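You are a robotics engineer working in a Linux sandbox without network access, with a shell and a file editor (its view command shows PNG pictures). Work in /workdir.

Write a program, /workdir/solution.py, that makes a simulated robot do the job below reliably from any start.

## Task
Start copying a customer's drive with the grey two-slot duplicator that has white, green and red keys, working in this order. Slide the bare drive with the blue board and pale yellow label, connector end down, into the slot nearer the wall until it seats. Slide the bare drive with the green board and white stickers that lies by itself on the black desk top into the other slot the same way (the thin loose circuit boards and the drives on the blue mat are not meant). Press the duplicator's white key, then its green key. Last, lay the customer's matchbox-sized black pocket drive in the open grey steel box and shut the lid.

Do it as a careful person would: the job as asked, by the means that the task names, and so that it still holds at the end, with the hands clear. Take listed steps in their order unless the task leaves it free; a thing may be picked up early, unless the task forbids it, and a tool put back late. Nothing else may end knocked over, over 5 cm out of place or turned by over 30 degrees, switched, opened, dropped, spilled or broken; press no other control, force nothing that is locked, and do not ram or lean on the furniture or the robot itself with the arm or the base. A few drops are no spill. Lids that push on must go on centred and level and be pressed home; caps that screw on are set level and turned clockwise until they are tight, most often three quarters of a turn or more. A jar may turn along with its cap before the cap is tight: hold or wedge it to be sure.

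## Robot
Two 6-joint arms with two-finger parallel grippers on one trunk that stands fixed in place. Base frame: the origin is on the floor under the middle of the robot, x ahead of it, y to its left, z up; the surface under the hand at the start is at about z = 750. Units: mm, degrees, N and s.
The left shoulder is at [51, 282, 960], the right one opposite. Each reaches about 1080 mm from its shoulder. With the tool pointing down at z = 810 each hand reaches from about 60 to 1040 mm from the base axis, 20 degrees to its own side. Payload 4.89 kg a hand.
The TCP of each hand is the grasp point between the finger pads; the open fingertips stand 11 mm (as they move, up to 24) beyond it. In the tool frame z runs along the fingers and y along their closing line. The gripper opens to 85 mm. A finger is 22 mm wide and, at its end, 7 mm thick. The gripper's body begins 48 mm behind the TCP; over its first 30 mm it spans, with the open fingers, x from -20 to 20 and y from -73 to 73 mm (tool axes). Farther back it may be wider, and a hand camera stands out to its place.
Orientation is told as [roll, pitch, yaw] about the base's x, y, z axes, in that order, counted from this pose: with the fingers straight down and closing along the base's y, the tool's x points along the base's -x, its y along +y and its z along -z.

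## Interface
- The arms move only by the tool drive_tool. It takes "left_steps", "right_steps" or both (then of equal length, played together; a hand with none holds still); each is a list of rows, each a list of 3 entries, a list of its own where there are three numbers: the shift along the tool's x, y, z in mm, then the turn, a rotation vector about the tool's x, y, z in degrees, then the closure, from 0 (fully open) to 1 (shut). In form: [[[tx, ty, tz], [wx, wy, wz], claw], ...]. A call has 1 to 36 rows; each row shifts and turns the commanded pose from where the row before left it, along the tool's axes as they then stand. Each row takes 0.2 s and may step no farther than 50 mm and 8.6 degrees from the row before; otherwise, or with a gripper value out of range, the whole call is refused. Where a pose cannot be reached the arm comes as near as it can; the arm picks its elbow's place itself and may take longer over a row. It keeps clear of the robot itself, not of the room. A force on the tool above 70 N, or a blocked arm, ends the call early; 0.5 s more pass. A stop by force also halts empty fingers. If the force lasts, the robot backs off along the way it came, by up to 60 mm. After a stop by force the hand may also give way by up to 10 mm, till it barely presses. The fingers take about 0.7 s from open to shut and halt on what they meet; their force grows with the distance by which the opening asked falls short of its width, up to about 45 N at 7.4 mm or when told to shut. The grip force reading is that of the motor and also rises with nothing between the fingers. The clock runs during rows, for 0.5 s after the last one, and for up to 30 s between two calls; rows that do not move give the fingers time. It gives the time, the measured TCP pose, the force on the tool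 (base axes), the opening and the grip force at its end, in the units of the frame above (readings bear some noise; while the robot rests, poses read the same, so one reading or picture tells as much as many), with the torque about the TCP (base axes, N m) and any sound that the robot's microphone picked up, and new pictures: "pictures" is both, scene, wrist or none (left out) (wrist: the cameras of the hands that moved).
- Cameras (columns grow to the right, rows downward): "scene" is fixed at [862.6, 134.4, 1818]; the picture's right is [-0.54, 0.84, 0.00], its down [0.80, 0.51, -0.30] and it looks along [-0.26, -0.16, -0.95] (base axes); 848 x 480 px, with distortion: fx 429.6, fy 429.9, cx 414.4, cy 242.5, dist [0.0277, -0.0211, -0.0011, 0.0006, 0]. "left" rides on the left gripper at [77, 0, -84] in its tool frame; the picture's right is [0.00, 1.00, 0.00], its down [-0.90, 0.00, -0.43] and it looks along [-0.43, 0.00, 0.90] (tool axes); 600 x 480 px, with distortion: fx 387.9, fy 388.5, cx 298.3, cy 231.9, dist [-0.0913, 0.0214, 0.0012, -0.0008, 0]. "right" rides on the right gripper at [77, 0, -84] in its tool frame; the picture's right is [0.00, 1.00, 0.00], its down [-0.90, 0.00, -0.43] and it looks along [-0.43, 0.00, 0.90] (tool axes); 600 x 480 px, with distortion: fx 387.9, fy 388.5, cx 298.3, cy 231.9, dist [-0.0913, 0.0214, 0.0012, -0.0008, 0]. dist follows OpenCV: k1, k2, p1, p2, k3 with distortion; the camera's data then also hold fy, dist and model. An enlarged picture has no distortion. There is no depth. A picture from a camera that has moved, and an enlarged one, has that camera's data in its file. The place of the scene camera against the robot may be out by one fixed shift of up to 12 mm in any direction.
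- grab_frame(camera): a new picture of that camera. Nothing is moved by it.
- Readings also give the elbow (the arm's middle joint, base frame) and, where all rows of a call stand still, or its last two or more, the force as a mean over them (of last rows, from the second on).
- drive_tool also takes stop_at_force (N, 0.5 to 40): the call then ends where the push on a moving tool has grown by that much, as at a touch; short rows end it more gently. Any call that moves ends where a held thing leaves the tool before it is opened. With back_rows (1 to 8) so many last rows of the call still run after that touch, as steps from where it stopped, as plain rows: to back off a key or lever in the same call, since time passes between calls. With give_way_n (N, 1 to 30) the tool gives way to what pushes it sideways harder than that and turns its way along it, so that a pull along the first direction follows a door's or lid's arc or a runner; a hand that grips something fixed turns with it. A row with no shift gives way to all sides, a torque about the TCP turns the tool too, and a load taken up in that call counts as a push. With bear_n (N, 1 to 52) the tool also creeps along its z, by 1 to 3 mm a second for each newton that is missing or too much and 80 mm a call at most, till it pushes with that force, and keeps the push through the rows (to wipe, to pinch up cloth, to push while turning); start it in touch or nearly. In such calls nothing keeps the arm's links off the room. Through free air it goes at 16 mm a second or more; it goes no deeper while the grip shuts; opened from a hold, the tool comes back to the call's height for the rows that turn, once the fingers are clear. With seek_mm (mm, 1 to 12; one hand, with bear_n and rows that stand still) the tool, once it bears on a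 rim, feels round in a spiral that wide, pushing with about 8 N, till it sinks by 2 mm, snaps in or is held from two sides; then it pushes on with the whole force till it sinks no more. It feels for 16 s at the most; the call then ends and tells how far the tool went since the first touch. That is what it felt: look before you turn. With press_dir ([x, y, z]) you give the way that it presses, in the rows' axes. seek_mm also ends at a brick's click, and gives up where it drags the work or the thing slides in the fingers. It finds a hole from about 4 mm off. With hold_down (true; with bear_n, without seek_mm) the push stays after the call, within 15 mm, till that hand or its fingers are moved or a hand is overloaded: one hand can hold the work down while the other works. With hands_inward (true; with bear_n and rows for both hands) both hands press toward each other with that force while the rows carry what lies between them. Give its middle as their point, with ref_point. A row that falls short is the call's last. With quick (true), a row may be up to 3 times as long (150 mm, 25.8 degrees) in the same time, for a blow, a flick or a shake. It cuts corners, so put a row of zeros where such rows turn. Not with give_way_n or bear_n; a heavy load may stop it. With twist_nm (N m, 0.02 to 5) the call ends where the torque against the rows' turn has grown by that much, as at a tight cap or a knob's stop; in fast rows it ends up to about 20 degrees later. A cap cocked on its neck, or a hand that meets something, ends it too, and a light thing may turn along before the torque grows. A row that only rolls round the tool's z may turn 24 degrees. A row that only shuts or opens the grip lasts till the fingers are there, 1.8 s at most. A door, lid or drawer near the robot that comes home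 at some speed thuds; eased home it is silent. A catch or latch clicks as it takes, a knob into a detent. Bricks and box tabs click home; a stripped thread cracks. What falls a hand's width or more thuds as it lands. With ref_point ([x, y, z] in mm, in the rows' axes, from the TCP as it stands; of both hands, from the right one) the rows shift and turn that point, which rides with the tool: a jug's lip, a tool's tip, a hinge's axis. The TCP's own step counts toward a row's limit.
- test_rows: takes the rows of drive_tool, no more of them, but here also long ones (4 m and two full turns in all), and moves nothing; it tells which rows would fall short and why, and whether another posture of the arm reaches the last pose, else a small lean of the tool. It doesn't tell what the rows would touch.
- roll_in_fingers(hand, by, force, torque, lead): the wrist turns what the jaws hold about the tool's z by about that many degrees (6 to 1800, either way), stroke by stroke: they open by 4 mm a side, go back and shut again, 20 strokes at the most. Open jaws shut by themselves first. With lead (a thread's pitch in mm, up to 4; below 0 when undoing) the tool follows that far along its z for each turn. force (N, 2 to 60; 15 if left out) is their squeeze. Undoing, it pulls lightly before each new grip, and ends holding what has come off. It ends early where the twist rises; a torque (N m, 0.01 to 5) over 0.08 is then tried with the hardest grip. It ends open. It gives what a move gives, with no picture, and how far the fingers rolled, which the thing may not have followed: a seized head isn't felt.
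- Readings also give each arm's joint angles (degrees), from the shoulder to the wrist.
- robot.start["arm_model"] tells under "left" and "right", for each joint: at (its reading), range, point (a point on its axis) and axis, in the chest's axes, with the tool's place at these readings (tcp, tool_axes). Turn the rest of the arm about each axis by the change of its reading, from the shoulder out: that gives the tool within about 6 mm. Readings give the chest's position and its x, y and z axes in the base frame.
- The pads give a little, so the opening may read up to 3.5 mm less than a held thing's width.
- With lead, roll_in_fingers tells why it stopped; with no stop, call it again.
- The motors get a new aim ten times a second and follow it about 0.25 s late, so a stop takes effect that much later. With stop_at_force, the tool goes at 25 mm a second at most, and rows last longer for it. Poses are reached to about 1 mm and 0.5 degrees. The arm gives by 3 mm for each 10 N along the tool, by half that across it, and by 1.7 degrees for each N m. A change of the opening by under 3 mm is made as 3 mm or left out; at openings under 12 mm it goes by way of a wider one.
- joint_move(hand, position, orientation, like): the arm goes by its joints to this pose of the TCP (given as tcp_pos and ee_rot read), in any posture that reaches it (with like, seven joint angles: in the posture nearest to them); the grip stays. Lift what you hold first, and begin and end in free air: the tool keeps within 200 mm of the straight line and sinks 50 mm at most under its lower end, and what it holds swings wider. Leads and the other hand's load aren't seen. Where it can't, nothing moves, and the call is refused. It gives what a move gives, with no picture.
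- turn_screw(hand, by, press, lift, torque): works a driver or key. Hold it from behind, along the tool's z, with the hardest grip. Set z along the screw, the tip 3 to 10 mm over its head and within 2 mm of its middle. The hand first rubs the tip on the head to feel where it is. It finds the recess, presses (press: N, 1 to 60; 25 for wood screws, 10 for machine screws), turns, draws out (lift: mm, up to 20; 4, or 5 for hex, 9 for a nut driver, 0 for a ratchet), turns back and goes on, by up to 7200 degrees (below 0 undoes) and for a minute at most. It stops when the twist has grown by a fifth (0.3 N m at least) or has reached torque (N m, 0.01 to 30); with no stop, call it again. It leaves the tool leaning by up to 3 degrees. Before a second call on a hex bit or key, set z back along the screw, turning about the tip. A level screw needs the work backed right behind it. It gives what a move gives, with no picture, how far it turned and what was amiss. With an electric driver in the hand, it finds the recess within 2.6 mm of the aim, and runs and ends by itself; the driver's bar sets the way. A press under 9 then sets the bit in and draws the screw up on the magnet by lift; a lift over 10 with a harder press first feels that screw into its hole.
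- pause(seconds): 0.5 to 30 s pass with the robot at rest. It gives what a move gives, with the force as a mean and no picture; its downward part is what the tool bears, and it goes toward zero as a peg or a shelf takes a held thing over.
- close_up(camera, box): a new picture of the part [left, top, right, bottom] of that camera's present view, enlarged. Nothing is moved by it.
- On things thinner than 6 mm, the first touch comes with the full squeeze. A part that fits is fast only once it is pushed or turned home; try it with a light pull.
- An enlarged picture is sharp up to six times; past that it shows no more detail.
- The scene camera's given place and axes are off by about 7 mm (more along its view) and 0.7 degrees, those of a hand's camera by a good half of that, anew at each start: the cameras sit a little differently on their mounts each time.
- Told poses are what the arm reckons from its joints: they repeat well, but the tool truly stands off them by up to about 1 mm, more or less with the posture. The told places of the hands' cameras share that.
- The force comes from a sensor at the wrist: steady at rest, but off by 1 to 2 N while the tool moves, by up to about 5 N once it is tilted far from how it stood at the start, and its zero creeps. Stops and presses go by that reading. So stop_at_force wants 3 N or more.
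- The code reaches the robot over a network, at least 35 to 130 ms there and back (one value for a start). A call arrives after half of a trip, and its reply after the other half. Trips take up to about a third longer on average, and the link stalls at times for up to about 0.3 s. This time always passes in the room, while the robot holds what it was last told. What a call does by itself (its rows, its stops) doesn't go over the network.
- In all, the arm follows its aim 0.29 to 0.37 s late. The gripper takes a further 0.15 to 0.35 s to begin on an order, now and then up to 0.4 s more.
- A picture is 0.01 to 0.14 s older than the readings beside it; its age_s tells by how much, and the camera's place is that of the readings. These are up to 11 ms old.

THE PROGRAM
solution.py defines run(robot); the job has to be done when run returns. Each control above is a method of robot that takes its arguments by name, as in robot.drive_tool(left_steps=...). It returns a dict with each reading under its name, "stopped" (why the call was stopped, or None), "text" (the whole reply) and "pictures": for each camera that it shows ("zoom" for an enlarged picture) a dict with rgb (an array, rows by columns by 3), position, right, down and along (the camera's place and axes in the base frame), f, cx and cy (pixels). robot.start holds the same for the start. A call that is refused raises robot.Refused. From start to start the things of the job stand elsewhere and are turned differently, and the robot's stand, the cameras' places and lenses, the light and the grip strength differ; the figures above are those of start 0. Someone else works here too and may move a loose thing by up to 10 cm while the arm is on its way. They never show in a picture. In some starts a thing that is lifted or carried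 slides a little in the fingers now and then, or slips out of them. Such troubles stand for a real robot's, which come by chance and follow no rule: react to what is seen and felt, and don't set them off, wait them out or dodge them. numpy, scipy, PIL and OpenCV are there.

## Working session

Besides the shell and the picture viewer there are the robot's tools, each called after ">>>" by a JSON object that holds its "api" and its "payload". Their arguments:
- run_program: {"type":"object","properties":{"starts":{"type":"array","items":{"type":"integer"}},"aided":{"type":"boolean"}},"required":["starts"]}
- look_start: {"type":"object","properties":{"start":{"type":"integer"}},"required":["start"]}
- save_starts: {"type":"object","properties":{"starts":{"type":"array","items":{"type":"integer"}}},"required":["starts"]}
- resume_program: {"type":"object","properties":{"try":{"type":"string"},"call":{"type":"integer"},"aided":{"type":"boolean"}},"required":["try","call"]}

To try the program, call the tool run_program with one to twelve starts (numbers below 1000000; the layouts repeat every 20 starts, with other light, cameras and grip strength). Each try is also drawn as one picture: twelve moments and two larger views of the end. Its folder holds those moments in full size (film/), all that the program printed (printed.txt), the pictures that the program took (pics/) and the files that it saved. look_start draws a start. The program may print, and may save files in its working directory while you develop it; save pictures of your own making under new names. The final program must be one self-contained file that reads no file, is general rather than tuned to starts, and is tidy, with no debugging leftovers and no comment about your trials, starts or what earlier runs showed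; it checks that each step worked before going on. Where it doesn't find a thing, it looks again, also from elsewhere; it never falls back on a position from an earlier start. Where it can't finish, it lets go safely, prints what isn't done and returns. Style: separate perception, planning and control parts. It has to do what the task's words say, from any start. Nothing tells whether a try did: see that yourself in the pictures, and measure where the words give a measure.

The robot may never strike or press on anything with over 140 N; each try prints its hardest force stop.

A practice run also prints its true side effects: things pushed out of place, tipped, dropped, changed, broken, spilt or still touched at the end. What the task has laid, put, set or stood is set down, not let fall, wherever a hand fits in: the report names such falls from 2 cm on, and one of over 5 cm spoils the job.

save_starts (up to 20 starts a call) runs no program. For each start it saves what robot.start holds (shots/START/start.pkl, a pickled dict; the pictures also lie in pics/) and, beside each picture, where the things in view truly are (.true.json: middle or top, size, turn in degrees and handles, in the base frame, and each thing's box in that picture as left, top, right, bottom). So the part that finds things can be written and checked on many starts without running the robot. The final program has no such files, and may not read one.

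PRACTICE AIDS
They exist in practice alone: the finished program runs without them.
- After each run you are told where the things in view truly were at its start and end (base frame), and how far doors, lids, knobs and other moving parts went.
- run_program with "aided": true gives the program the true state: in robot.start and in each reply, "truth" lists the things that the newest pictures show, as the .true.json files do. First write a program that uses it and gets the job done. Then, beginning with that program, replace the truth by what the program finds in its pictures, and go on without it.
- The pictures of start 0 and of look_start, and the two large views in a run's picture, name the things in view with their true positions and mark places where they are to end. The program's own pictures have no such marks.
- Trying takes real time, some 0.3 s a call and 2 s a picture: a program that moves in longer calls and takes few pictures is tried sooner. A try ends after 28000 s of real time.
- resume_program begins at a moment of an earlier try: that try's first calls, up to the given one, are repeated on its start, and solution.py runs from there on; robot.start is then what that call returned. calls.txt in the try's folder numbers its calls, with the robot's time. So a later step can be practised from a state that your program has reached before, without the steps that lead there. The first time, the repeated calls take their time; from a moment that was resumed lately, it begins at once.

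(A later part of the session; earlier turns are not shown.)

>>> {"api": "run_program", "payload": {"starts": [222,223,224,225,226,228], "aided": true}}

```text
start 222: the program ran to its end; ended at 449 s after 327 calls; force stops 0; side effects: pocket drive was dropped, not set down; small pocket drive was let fall 9 cm into its place; picture: runs/029_start222/film.png
truly, at the start (base frame, mm): old customer drive middle [850.0, 50.0, 755.0], turned 90.0 degrees; duplicator's source bay top [1048.0, 50.0, 772.0], turned -90.0 degrees; new blank drive middle [690.0, 90.0, 755.0], turned 90.0 degrees; duplicator's target bay top [1014.0, 50.0, 772.0], turned -90.0 degrees; duplicator power key middle [985.0, 94.0, 809.0], slid to -0.0 (shut 0.0, open 2.0); duplicator clone key middle [985.0, 50.0, 809.0], slid to -0.0 (shut 0.0, open 2.0); small pocket drive middle [854.0, -140.0, 755.0], turned -90.0 degrees; steel drive box top [387.0, -123.0, 753.0], turned -19.0 degrees; steel box lid middle [416.0, -40.0, 854.0], turned to 110.0 degrees (shut 0.0, open 110.0); box lock screw middle [425.0, -29.0, 898.0], turned to -0.0 degrees (shut 0.0, open 90.0); folded blue wiping cloth middle [590.0, -135.0, 753.0], its own corners [[503.0, -71.0, 751.0], [503.0, -78.0, 753.0], [507.0, -76.0, 754.0], [511.0, -73.0, 756.0]], 27% lying open; steel drive box middle [385.0, -130.0, 767.0], turned -19.0 degrees; kitchen scale middle [625.0, -355.0, 759.0], turned -97.0 degrees; kitchen scale tare button middle [533.0, -399.0, 769.0], slid to -0.0 (shut 0.0, open 2.0); white screw pot middle [750.0, -235.0, 770.0], turned -90.0 degrees; black adapter plug middle [545.0, 244.0, 754.0], turned -160.0 degrees
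truly, at the end (base frame, mm): old customer drive middle [850.0, 50.0, 755.0], turned 90.0 degrees; duplicator's source bay top [1048.0, 50.0, 772.0], turned -90.0 degrees; new blank drive middle [690.0, 90.0, 755.0], turned 90.0 degrees; duplicator's target bay top [1014.0, 50.0, 772.0], turned -90.0 degrees; duplicator power key middle [985.0, 94.0, 809.0], slid to -0.0 (shut 0.0, open 2.0); duplicator clone key middle [985.0, 50.0, 809.0], slid to -0.0 (shut 0.0, open 2.0); small pocket drive middle [747.0, -73.0, 755.0], turned 88.0 degrees; steel drive box top [387.0, -123.0, 753.0], turned -19.0 degrees; steel box lid middle [416.0, -40.0, 854.0], turned to 110.0 degrees (shut 0.0, open 110.0); box lock screw middle [425.0, -29.0, 898.0], turned to -0.0 degrees (shut 0.0, open 90.0); folded blue wiping cloth middle [590.0, -136.0, 753.0], its own corners [[503.0, -71.0, 751.0], [504.0, -77.0, 753.0], [508.0, -76.0, 754.0], [511.0, -73.0, 756.0]], 27% lying open; job card middle [745.0, -50.0, 750.0], turned -6.0 degrees; white screw pot middle [750.0, -235.0, 770.0], turned -90.0 degrees; steel drive box middle [385.0, -130.0, 767.0], turned -19.0 degrees; marker pen middle [525.0, 90.0, 759.0], turned -84.0 degrees; kitchen scale middle [625.0, -355.0, 759.0], turned -97.0 degrees
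truly, parts that move: duplicator power key slides from 0 (shut) to 2 (open) mm: -0 at the start, -0 to -0 on the way, -0 at the end; duplicator clone key slides from 0 (shut) to 2 (open) mm: -0 at the start, -0 to -0 on the way, -0 at the end; steel box lid turns from 0 (shut) to 110 (open) degrees: 110 at the start, 110 to 110 on the way, 110 at the end; box lock screw turns from 0 (shut) to 90 (open) degrees: -0 at the start, -0 to -0 on the way, -0 at the end; kitchen scale tare button slides from 0 (shut) to 2 (open) mm: -0 at the start, -0 to -0 on the way, -0 at the end; mouse main button slides from 0 (shut) to 1 (open) mm: -0 at the start, -0 to -0 on the way, -0 at the end; mouse menu button slides from 0 (shut) to 1 (open) mm: -0 at the start, -0 to -0 on the way, -0 at the end; keyboard right arrow key slides from 0 (shut) to 3 (open) mm: -0 at the start, -0 to -0 on the way, -0 at the end
lies [854.0, -140.0, 755.0] -90.0 0 [750.0, 760.0]
lies [608.0, -122.0, 759.0] -97.0 0 [754.0, 764.0]
lies [735.0, -85.0, 755.0] -88.0 0 [750.0, 760.0]
lies [689.0, -101.0, 755.0] -80.0 1 [750.0, 760.0]
lies [690.0, -104.0, 755.0] -93.0 1 [750.0, 760.0]
lies [815.0, -123.0, 755.0] -100.0 0 [750.0, 760.0]
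lies [532.0, -99.0, 760.0] -90.0 4 [753.0, 767.0]
lies [665.0, -128.0, 760.0] 121.0 10 [750.0, 770.0]
lies [745.0, -62.0, 755.0] 89.0 0 [750.0, 760.0]

start 223: the program ran to its end; ended at 458 s after 319 calls; force stops 0; side effects: pocket drive was dropped, not set down; small pocket drive was let fall 6 cm into its place; picture: runs/029_start223/film.png
truly, at the start (base frame, mm): old customer drive middle [850.0, 50.0, 755.0], turned 90.0 degrees; duplicator's source bay top [1048.0, 50.0, 772.0], turned -90.0 degrees; new blank drive middle [690.0, 90.0, 755.0], turned 90.0 degrees; duplicator's target bay top [1014.0, 50.0, 772.0], turned -90.0 degrees; duplicator power key middle [985.0, 94.0, 809.0], slid to -0.0 (shut 0.0, open 2.0); duplicator clone key middle [985.0, 50.0, 809.0], slid to -0.0 (shut 0.0, open 2.0); small pocket drive middle [854.0, -140.0, 755.0], turned -90.0 degrees; steel drive box top [355.0, -33.0, 753.0], turned -78.0 degrees; steel box lid middle [441.0, -14.0, 854.0], turned to 110.0 degrees (shut 0.0, open 110.0); kitchen scale middle [625.0, -355.0, 759.0], turned -97.0 degrees; kitchen scale tare button middle [533.0, -399.0, 769.0], slid to -0.0 (shut 0.0, open 2.0); white screw pot middle [750.0, -235.0, 770.0], turned -90.0 degrees; box lock screw middle [455.0, -16.0, 898.0], turned to -0.0 degrees (shut 0.0, open 90.0); folded blue wiping cloth middle [590.0, -135.0, 753.0], its own corners [[503.0, -71.0, 751.0], [503.0, -78.0, 753.0], [507.0, -76.0, 754.0], [511.0, -73.0, 756.0]], 27% lying open; rubber stamp middle [810.0, -415.0, 788.0], turned -85.0 degrees; steel parts dish middle [875.0, -275.0, 771.0], turned -90.0 degrees
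truly, at the end (base frame, mm): old customer drive middle [850.0, 50.0, 755.0], turned 90.0 degrees; duplicator's source bay top [1048.0, 50.0, 772.0], turned -90.0 degrees; new blank drive middle [690.0, 90.0, 755.0], turned 90.0 degrees; duplicator's target bay top [1014.0, 50.0, 772.0], turned -90.0 degrees; duplicator power key middle [985.0, 94.0, 809.0], slid to -0.0 (shut 0.0, open 2.0); duplicator clone key middle [985.0, 50.0, 809.0], slid to -0.0 (shut 0.0, open 2.0); small pocket drive middle [610.0, -110.0, 759.0], turned 94.0 degrees; steel drive box top [355.0, -33.0, 753.0], turned -78.0 degrees; steel box lid middle [441.0, -14.0, 854.0], turned to 110.0 degrees (shut 0.0, open 110.0); box lock screw middle [455.0, -16.0, 898.0], turned to -0.0 degrees (shut 0.0, open 90.0); folded blue wiping cloth middle [591.0, -135.0, 753.0], its own corners [[503.0, -71.0, 751.0], [504.0, -78.0, 753.0], [507.0, -77.0, 754.0], [512.0, -73.0, 756.0]], 27% lying open; job card middle [745.0, -50.0, 750.0], turned -4.0 degrees; white screw pot middle [744.0, -228.0, 770.0], turned -83.0 degrees; spare screw middle [737.0, -223.0, 755.0], turned -56.0 degrees; spare screw middle [745.0, -221.0, 755.0], turned -85.0 degrees; spare screw middle [754.0, -220.0, 755.0], turned -77.0 degrees
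truly, parts that move: duplicator power key slides from 0 (shut) to 2 (open) mm: -0 at the start, -0 to -0 on the way, -0 at the end; duplicator clone key slides from 0 (shut) to 2 (open) mm: -0 at the start, -0 to -0 on the way, -0 at the end; steel box lid turns from 0 (shut) to 110 (open) degrees: 110 at the start, 110 to 110 on the way, 110 at the end; kitchen scale tare button slides from 0 (shut) to 2 (open) mm: -0 at the start, -0 to -0 on the way, -0 at the end; box lock screw turns from 0 (shut) to 90 (open) degrees: -0 at the start, -0 to -0 on the way, -0 at the end; mouse main button slides from 0 (shut) to 1 (open) mm: -0 at the start, -0 to -0 on the way, -0 at the end; mouse menu button slides from 0 (shut) to 1 (open) mm: -0 at the start, -0 to -0 on the way, -0 at the end; keyboard right arrow key slides from 0 (shut) to 3 (open) mm: -0 at the start, -0 to -0 on the way, -0 at the end
lies [854.0, -140.0, 755.0] -90.0 0 [750.0, 760.0]
lies [764.0, -180.0, 755.0] -28.0 180 [750.0, 760.0]
lies [769.0, -81.0, 755.0] -80.0 180 [750.0, 760.0]
lies [691.0, -103.0, 755.0] -132.0 179 [750.0, 760.0]
lies [745.0, -57.0, 755.0] -84.0 180 [750.0, 760.0]
lies [708.0, -65.0, 755.0] -73.0 180 [750.0, 760.0]
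lies [536.0, -90.0, 761.0] -132.0 176 [754.0, 767.0]
lies [606.0, -130.0, 759.0] 102.0 180 [754.0, 764.0]
skip the right arm did not get through
lies [717.0, -155.0, 755.0] 47.0 180 [750.0, 760.0]

start 224: the program ran to its end; ended at 446 s after 322 calls; force stops 0; side effects: screw pot tipped; screw pot was pushed out of place; pocket drive was dropped, not set down; small pocket drive was let fall 20 cm into its place; picture: runs/029_start224/film.png
truly, at the start (base frame, mm): old customer drive middle [850.0, 50.0, 755.0], turned 90.0 degrees; duplicator's source bay top [1048.0, 50.0, 772.0], turned -90.0 degrees; new blank drive middle [690.0, 90.0, 755.0], turned 90.0 degrees; duplicator's target bay top [1014.0, 50.0, 772.0], turned -90.0 degrees; duplicator power key middle [985.0, 94.0, 809.0], slid to -0.0 (shut 0.0, open 2.0); duplicator clone key middle [985.0, 50.0, 809.0], slid to -0.0 (shut 0.0, open 2.0); small pocket drive middle [854.0, -140.0, 755.0], turned -90.0 degrees; steel drive box top [365.0, -128.0, 753.0], turned -113.0 degrees; steel box lid middle [447.0, -162.0, 854.0], turned to 110.0 degrees (shut 0.0, open 110.0); box lock screw middle [457.0, -171.0, 898.0], turned to -0.0 degrees (shut 0.0, open 90.0); black rubber bumper middle [620.0, 180.0, 753.0], turned -60.0 degrees; black rubber bumper middle [632.0, 158.0, 753.0], turned 10.0 degrees; marker pen middle [525.0, 90.0, 759.0], turned -84.0 degrees; black adapter plug middle [545.0, 244.0, 754.0], turned -160.0 degrees; free grey cable end middle [677.0, 245.0, 753.0], turned 172.0 degrees; second grey cable end middle [712.0, 245.0, 753.0], turned -170.0 degrees
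truly, at the end (base frame, mm): old customer drive middle [850.0, 50.0, 755.0], turned 90.0 degrees; duplicator's source bay top [1048.0, 50.0, 772.0], turned -90.0 degrees; new blank drive middle [690.0, 90.0, 755.0], turned 90.0 degrees; duplicator's target bay top [1014.0, 50.0, 772.0], turned -90.0 degrees; duplicator power key middle [985.0, 94.0, 809.0], slid to -0.0 (shut 0.0, open 2.0); duplicator clone key middle [985.0, 50.0, 809.0], slid to -0.0 (shut 0.0, open 2.0); small pocket drive middle [745.0, -63.0, 755.0], turned 101.0 degrees; steel drive box top [366.0, -128.0, 753.0], turned -113.0 degrees; steel box lid middle [447.0, -162.0, 854.0], turned to 110.0 degrees (shut 0.0, open 110.0); job card middle [747.0, -50.0, 750.0], turned -6.0 degrees; stray screw middle [650.0, -35.0, 752.0], turned -80.0 degrees; white screw pot middle [764.0, -222.0, 772.0], turned 144.0 degrees; spare screw middle [758.0, -240.0, 764.0], turned 173.0 degrees; spare screw middle [754.0, -242.0, 764.0], turned -159.0 degrees; spare screw middle [772.0, -235.0, 756.0], turned 144.0 degrees; spare screw middle [766.0, -237.0, 756.0], turned 144.0 degrees
truly, parts that move: duplicator power key slides from 0 (shut) to 2 (open) mm: -0 at the start, -0 to -0 on the way, -0 at the end; duplicator clone key slides from 0 (shut) to 2 (open) mm: -0 at the start, -0 to -0 on the way, -0 at the end; steel box lid turns from 0 (shut) to 110 (open) degrees: 110 at the start, 109.8 to 110 on the way, 110 at the end; box lock screw turns from 0 (shut) to 90 (open) degrees: -0 at the start, -0 to -0 on the way, -0 at the end; kitchen scale tare button slides from 0 (shut) to 2 (open) mm: -0 at the start, -0 to -0 on the way, -0 at the end; mouse main button slides from 0 (shut) to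 1 (open) mm: -0 at the start, -0 to -0 on the way, -0 at the end; mouse menu button slides from 0 (shut) to 1 (open) mm: -0 at the start, -0 to -0 on the way, -0 at the end; keyboard right arrow key slides from 0 (shut) to 3 (open) mm: -0 at the start, -0 to -0 on the way, -0 at the end
lies [854.0, -140.0, 755.0] -90.0 0 [750.0, 760.0]
lies [589.0, -135.0, 759.0] -108.0 0 [754.0, 764.0]
skip the right arm did not get through
lies [710.0, -184.0, 755.0] 157.0 180 [750.0, 760.0]
skip the right arm did not get through
lies [808.0, -81.0, 755.0] -159.0 0 [750.0, 760.0]
lies [690.0, -110.0, 756.0] -89.0 1 [750.0, 761.0]
lies [735.0, -85.0, 755.0] -90.0 0 [750.0, 760.0]
lies [776.0, -122.0, 755.0] -98.0 0 [750.0, 760.0]
lies [610.0, -110.0, 759.0] -58.0 0 [754.0, 764.0]
lies [531.0, -98.0, 760.0] -90.0 3 [754.0, 767.0]

start 225: the program ran to its end; ended at 459 s after 317 calls; force stops 0; side effects: pocket drive was dropped, not set down; small pocket drive was let fall 21 cm into its place; picture: runs/029_start225/film.png
truly, at the start (base frame, mm): old customer drive middle [850.0, 50.0, 755.0], turned 90.0 degrees; duplicator's source bay top [1048.0, 50.0, 772.0], turned -90.0 degrees; new blank drive middle [690.0, 90.0, 755.0], turned 90.0 degrees; duplicator's target bay top [1014.0, 50.0, 772.0], turned -90.0 degrees; duplicator power key middle [985.0, 94.0, 809.0], slid to -0.0 (shut 0.0, open 2.0); duplicator clone key middle [985.0, 50.0, 809.0], slid to -0.0 (shut 0.0, open 2.0); small pocket drive middle [854.0, -140.0, 755.0], turned -90.0 degrees; steel drive box top [427.0, -138.0, 753.0], turned -79.0 degrees; steel box lid middle [513.0, -120.0, 854.0], turned to 110.0 degrees (shut 0.0, open 110.0); box lock screw middle [527.0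, -122.0, 898.0], turned to -0.0 degrees (shut 0.0, open 90.0); kitchen scale middle [625.0, -355.0, 759.0], turned -97.0 degrees; white screw pot middle [750.0, -235.0, 770.0], turned -90.0 degrees; kitchen scale tare button middle [533.0, -399.0, 769.0], slid to -0.0 (shut 0.0, open 2.0); black adapter plug middle [545.0, 244.0, 754.0], turned -160.0 degrees; rubber stamp middle [810.0, -415.0, 788.0], turned -85.0 degrees; black rubber bumper middle [620.0, 180.0, 753.0], turned -60.0 degrees
truly, at the end (base frame, mm): old customer drive middle [850.0, 50.0, 755.0], turned 90.0 degrees; duplicator's source bay top [1048.0, 50.0, 772.0], turned -90.0 degrees; new blank drive middle [690.0, 90.0, 755.0], turned 90.0 degrees; duplicator's target bay top [1014.0, 50.0, 772.0], turned -90.0 degrees; duplicator power key middle [985.0, 94.0, 809.0], slid to -0.0 (shut 0.0, open 2.0); duplicator clone key middle [985.0, 50.0, 809.0], slid to -0.0 (shut 0.0, open 2.0); small pocket drive middle [735.0, -85.0, 755.0], turned -87.0 degrees; steel drive box top [427.0, -138.0, 753.0], turned -79.0 degrees; steel box lid middle [513.0, -120.0, 854.0], turned to 110.0 degrees (shut 0.0, open 110.0); box lock screw middle [527.0, -122.0, 898.0], turned to -0.0 degrees (shut 0.0, open 90.0); job card middle [745.0, -50.0, 750.0], turned -6.0 degrees; stray screw middle [650.0, -35.0, 752.0], turned -80.0 degrees; white screw pot middle [750.0, -235.0, 770.0], turned -90.0 degrees; spare screw middle [740.0, -228.0, 755.0], turned -100.0 degrees; spare screw middle [750.0, -228.0, 755.0], turned -84.0 degrees; spare screw middle [760.0, -228.0, 755.0], turned -89.0 degrees
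truly, parts that move: duplicator power key slides from 0 (shut) to 2 (open) mm: -0 at the start, -0 to -0 on the way, -0 at the end; duplicator clone key slides from 0 (shut) to 2 (open) mm: -0 at the start, -0 to -0 on the way, -0 at the end; steel box lid turns from 0 (shut) to 110 (open) degrees: 110 at the start, 104.1 to 110 on the way, 110 at the end; box lock screw turns from 0 (shut) to 90 (open) degrees: -0 at the start, -0 to -0 on the way, -0 at the end; kitchen scale tare button slides from 0 (shut) to 2 (open) mm: -0 at the start, -0 to -0 on the way, -0 at the end; mouse menu button slides from 0 (shut) to 1 (open) mm: -0 at the start, -0 to -0 on the way, -0 at the end; mouse main button slides from 0 (shut) to 1 (open) mm: -0 at the start, -0 to -0 on the way, -0 at the end; keyboard right arrow key slides from 0 (shut) to 3 (open) mm: -0 at the start, -0 to -0 on the way, -0 at the end
lies [854.0, -140.0, 755.0] -90.0 0 [750.0, 760.0]
lies [720.0, -70.0, 755.0] -67.0 0 [750.0, 760.0]
lies [612.0, -108.0, 759.0] -90.0 0 [754.0, 764.0]
lies [747.0, -62.0, 755.0] 90.0 0 [750.0, 760.0]
skip the right hand has no way to its goal
lies [746.0, -63.0, 755.0] 90.0 0 [750.0, 760.0]
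lies [670.0, -128.0, 759.0] 85.0 10 [750.0, 768.0]
lies [583.0, -134.0, 759.0] 87.0 0 [754.0, 764.0]
lies [691.0, -104.0, 755.0] -61.0 1 [750.0, 760.0]
lies [781.0, -120.0, 755.0] -60.0 1 [750.0, 760.0]

start 226: the program ran to its end; ended at 419 s after 318 calls; force stops 0; side effects: pocket drive was dropped, not set down; small pocket drive was let fall 6 cm into its place; picture: runs/029_start226/film.png
truly, at the start (base frame, mm): old customer drive middle [850.0, 50.0, 755.0], turned 90.0 degrees; duplicator's source bay top [1048.0, 50.0, 772.0], turned -90.0 degrees; new blank drive middle [690.0, 90.0, 755.0], turned 90.0 degrees; duplicator's target bay top [1014.0, 50.0, 772.0], turned -90.0 degrees; duplicator power key middle [985.0, 94.0, 809.0], slid to -0.0 (shut 0.0, open 2.0); duplicator clone key middle [985.0, 50.0, 809.0], slid to -0.0 (shut 0.0, open 2.0); small pocket drive middle [854.0, -140.0, 755.0], turned -90.0 degrees; steel drive box top [396.0, -124.0, 753.0], turned -36.0 degrees; steel box lid middle [449.0, -53.0, 854.0], turned to 110.0 degrees (shut 0.0, open 110.0); box lock screw middle [460.0, -46.0, 898.0], turned to -0.0 degrees (shut 0.0, open 90.0); kitchen scale middle [625.0, -355.0, 759.0], turned -97.0 degrees; kitchen scale tare button middle [533.0, -399.0, 769.0], slid to -0.0 (shut 0.0, open 2.0); rubber stamp middle [810.0, -415.0, 788.0], turned -85.0 degrees; black adapter plug middle [545.0, 244.0, 754.0], turned -160.0 degrees; marker pen middle [525.0, 90.0, 759.0], turned -84.0 degrees; white screw pot middle [750.0, -235.0, 770.0], turned -90.0 degrees
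truly, at the end (base frame, mm): old customer drive middle [850.0, 50.0, 755.0], turned 90.0 degrees; duplicator's source bay top [1048.0, 50.0, 772.0], turned -90.0 degrees; new blank drive middle [690.0, 90.0, 755.0], turned 90.0 degrees; duplicator's target bay top [1014.0, 50.0, 772.0], turned -90.0 degrees; duplicator power key middle [985.0, 94.0, 809.0], slid to -0.0 (shut 0.0, open 2.0); duplicator clone key middle [985.0, 50.0, 809.0], slid to -0.0 (shut 0.0, open 2.0); small pocket drive middle [671.0, -114.0, 758.0], turned -146.0 degrees; steel drive box top [396.0, -124.0, 753.0], turned -36.0 degrees; steel box lid middle [449.0, -53.0, 854.0], turned to 110.0 degrees (shut 0.0, open 110.0); box lock screw middle [460.0, -46.0, 898.0], turned to -0.0 degrees (shut 0.0, open 90.0); folded blue wiping cloth middle [590.0, -135.0, 753.0], its own corners [[503.0, -71.0, 751.0], [503.0, -78.0, 753.0], [507.0, -76.0, 754.0], [511.0, -73.0, 756.0]], 27% lying open; stray screw middle [650.0, -35.0, 752.0], turned -80.0 degrees; white screw pot middle [750.0, -235.0, 770.0], turned -90.0 degrees; job card middle [744.0, -52.0, 750.0], turned -5.0 degrees; spare screw middle [760.0, -228.0, 755.0], turned -89.0 degrees; spare screw middle [760.0, -242.0, 755.0], turned -81.0 degrees
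truly, parts that move: duplicator power key slides from 0 (shut) to 2 (open) mm: -0 at the start, -0 to -0 on the way, -0 at the end; duplicator clone key slides from 0 (shut) to 2 (open) mm: -0 at the start, -0 to -0 on the way, -0 at the end; steel box lid turns from 0 (shut) to 110 (open) degrees: 110 at the start, 110 to 110 on the way, 110 at the end; box lock screw turns from 0 (shut) to 90 (open) degrees: -0 at the start, -0 to -0 on the way, -0 at the end; kitchen scale tare button slides from 0 (shut) to 2 (open) mm: -0 at the start, -0 to -0 on the way, -0 at the end; mouse main button slides from 0 (shut) to 1 (open) mm: -0 at the start, -0 to -0 on the way, -0 at the end; mouse menu button slides from 0 (shut) to 1 (open) mm: -0 at the start, -0 to -0 on the way, -0 at the end; keyboard right arrow key slides from 0 (shut) to 3 (open) mm: -0 at the start, -0 to -0 on the way, -0 at the end
lies [854.0, -140.0, 755.0] -90.0 0 [750.0, 760.0]
lies [926.0, -110.0, 755.0] -42.0 0 [750.0, 760.0]
skip the right arm did not get through
lies [825.0, -110.0, 755.0] -42.0 0 [750.0, 760.0]
lies [816.0, -104.0, 755.0] -67.0 0 [750.0, 760.0]
lies [722.0, -70.0, 755.0] -112.0 0 [750.0, 760.0]
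lies [590.0, -126.0, 759.0] -96.0 0 [754.0, 764.0]
lies [677.0, -108.0, 758.0] -83.0 9 [749.0, 766.0]
lies [738.0, -87.0, 755.0] -119.0 0 [750.0, 760.0]
lies [743.0, -66.0, 755.0] -93.0 0 [750.0, 760.0]

start 228: the program ran to its end; ended at 441 s after 318 calls; force stops 0; side effects: pocket drive was dropped, not set down; small pocket drive was let fall 8 cm into its place; picture: runs/029_start228/film.png
truly, at the start (base frame, mm): old customer drive middle [850.0, 100.0, 755.0], turned 90.0 degrees; duplicator's source bay top [1048.0, 100.0, 772.0], turned -90.0 degrees; new blank drive middle [690.0, 140.0, 755.0], turned 90.0 degrees; duplicator's target bay top [1014.0, 100.0, 772.0], turned -90.0 degrees; duplicator power key middle [985.0, 144.0, 809.0], slid to -0.0 (shut 0.0, open 2.0); duplicator clone key middle [985.0, 100.0, 809.0], slid to -0.0 (shut 0.0, open 2.0); small pocket drive middle [854.0, -90.0, 755.0], turned -90.0 degrees; steel drive box top [365.0, -55.0, 753.0], turned -73.0 degrees; steel box lid middle [449.0, -30.0, 854.0], turned to 110.0 degrees (shut 0.0, open 110.0); box lock screw middle [463.0, -31.0, 898.0], turned to -0.0 degrees (shut 0.0, open 90.0); black adapter plug middle [545.0, 294.0, 754.0], turned -160.0 degrees; marker pen middle [525.0, 140.0, 759.0], turned -84.0 degrees; black rubber bumper middle [620.0, 230.0, 753.0], turned -60.0 degrees; black rubber bumper middle [632.0, 208.0, 753.0], turned 10.0 degrees; kitchen scale tare button middle [533.0, -349.0, 769.0], slid to -0.0 (shut 0.0, open 2.0); free grey cable end middle [677.0, 295.0, 753.0], turned 172.0 degrees
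truly, at the end (base frame, mm): old customer drive middle [850.0, 100.0, 755.0], turned 90.0 degrees; duplicator's source bay top [1048.0, 100.0, 772.0], turned -90.0 degrees; new blank drive middle [690.0, 140.0, 755.0], turned 90.0 degrees; duplicator's target bay top [1014.0, 100.0, 772.0], turned -90.0 degrees; duplicator power key middle [985.0, 144.0, 809.0], slid to -0.0 (shut 0.0, open 2.0); duplicator clone key middle [985.0, 100.0, 809.0], slid to -0.0 (shut 0.0, open 2.0); small pocket drive middle [771.0, -8.0, 755.0], turned 124.0 degrees; steel drive box top [365.0, -55.0, 753.0], turned -73.0 degrees; steel box lid middle [449.0, -30.0, 854.0], turned to 110.0 degrees (shut 0.0, open 110.0); job card middle [750.0, 1.0, 750.0], turned -5.0 degrees; white screw pot middle [750.0, -185.0, 770.0], turned -90.0 degrees; box lock screw middle [463.0, -31.0, 898.0], turned to -0.0 degrees (shut 0.0, open 90.0); folded blue wiping cloth middle [590.0, -85.0, 753.0], its own corners [[503.0, -21.0, 751.0], [503.0, -28.0, 753.0], [507.0, -26.0, 754.0], [511.0, -23.0, 757.0]], 27% lying open; new blank drive connector middle [739.0, 136.0, 755.0], slid to 0.0 (shut 0.0, open 0.0); steel parts dish middle [875.0, -225.0, 771.0], turned -90.0 degrees; duplicator erase key middle [985.0, 56.0, 809.0], slid to -0.0 (shut 0.0, open 2.0)
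truly, parts that move: duplicator power key slides from 0 (shut) to 2 (open) mm: -0 at the start, -0 to -0 on the way, -0 at the end; duplicator clone key slides from 0 (shut) to 2 (open) mm: -0 at the start, -0 to -0 on the way, -0 at the end; steel box lid turns from 0 (shut) to 110 (open) degrees: 110 at the start, 106.5 to 110 on the way, 110 at the end; box lock screw turns from 0 (shut) to 90 (open) degrees: -0 at the start, -0 to -0 on the way, -0 at the end; kitchen scale tare button slides from 0 (shut) to 2 (open) mm: -0 at the start, -0 to -0 on the way, -0 at the end; mouse menu button slides from 0 (shut) to 1 (open) mm: -0 at the start, -0 to -0 on the way, -0 at the end; mouse main button slides from 0 (shut) to 1 (open) mm: -0 at the start, -0 to -0 on the way, -0 at the end; mouse wheel turns from 0 (shut) to 360 (open) degrees: 0 at the start, 0 to 0 on the way, 0 at the end
lies [854.0, -90.0, 755.0] -90.0 0 [750.0, 760.0]
lies [611.0, -64.0, 759.0] -46.0 0 [754.0, 764.0]
lies [611.0, -59.0, 759.0] -91.0 0 [754.0, 764.0]
lies [529.0, -50.0, 760.0] -93.0 4 [753.0, 767.0]
lies [823.0, -40.0, 755.0] 127.0 0 [750.0, 760.0]
lies [691.0, -54.0, 755.0] 86.0 1 [750.0, 760.0]
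lies [670.0, -87.0, 759.0] 143.0 9 [750.0, 769.0]
lies [779.0, 7.0, 755.0] 143.0 0 [750.0, 760.0]
lies [720.0, -17.0, 755.0] 87.0 1 [750.0, 761.0]
```

```bash
cd /workdir; ls; wc -l src/*.py; cat build.sh; ls dev runs | head -150
```

```text
build.sh
dev
pics
runs
shots
solution.py
src
src_v1
src_v2
src_v3
start0
tab.py
   78 src/a_head.py
  101 src/b_cam.py
  290 src/c_shape.py
  131 src/d_see.py
  326 src/e_plan.py
  273 src/f_hand.py
  386 src/g_job.py
   98 src/z_dev.py
 1683 total
#!/bin/sh
cd /workdir
cat src/[a-g]_*.py > solution.py
[ "$1" = final ] || cat src/z_dev.py >> solution.py
python -c "exec(open('solution.py').read())" && rm -f log.txt && wc -l solution.py
dev:
D.pkl
base.py
cal.py
col.py
collect.py
crop.py
disp.py
ev.py
exp2.py
exp3.py
exp4.py
flip.py
kin.py
lib.py
mean.pkl
monkey.py
monkey2.py
mont.py
res1.py
show.py
t1.py
t10.py
t11.py
t12.py
t13.py
t14.py
t15.py
t16.py
t17.py
t18.py
t19.py
t2.py
t20.py
t21.py
t3.py
t4.py
t5.py
t6.py
t7.py
t8.py
t9.py
tab2.py
x20.npy

runs:
002_start0
003_start0
004_start1
005_start1
006_start1
007_start1
008_start20
009_start40
009_start41
009_start42
009_start43
009_start44
009_start45
009_start46
009_start47
009_start48
009_start49
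010_start0
011_start20
012_start20
013_start20
014_start20
015_start20
016_start20
017_start101
017_start103
017_start104
017_start107
017_start109
017_start111
017_start113
017_start119
018_start102
018_start105
018_start106
018_start108
018_start110
018_start112
018_start121
018_start124
019_start108
020_start103
021_start103
022_start103
023_start103
024_start103
025_start110
025_start121
026_start200
026_start201
026_start202
026_start203
026_start204
026_start205
026_start206
026_start207
027_start101
027_start104
027_start105
027_start112
027_start114
027_start115
027_start116
027_start117
027_start118
028_start216
028_start217
028_start218
028_start219
028_start220
028_start221
029_start222
029_start223
029_start224
029_start225
029_start226
029_start228
```

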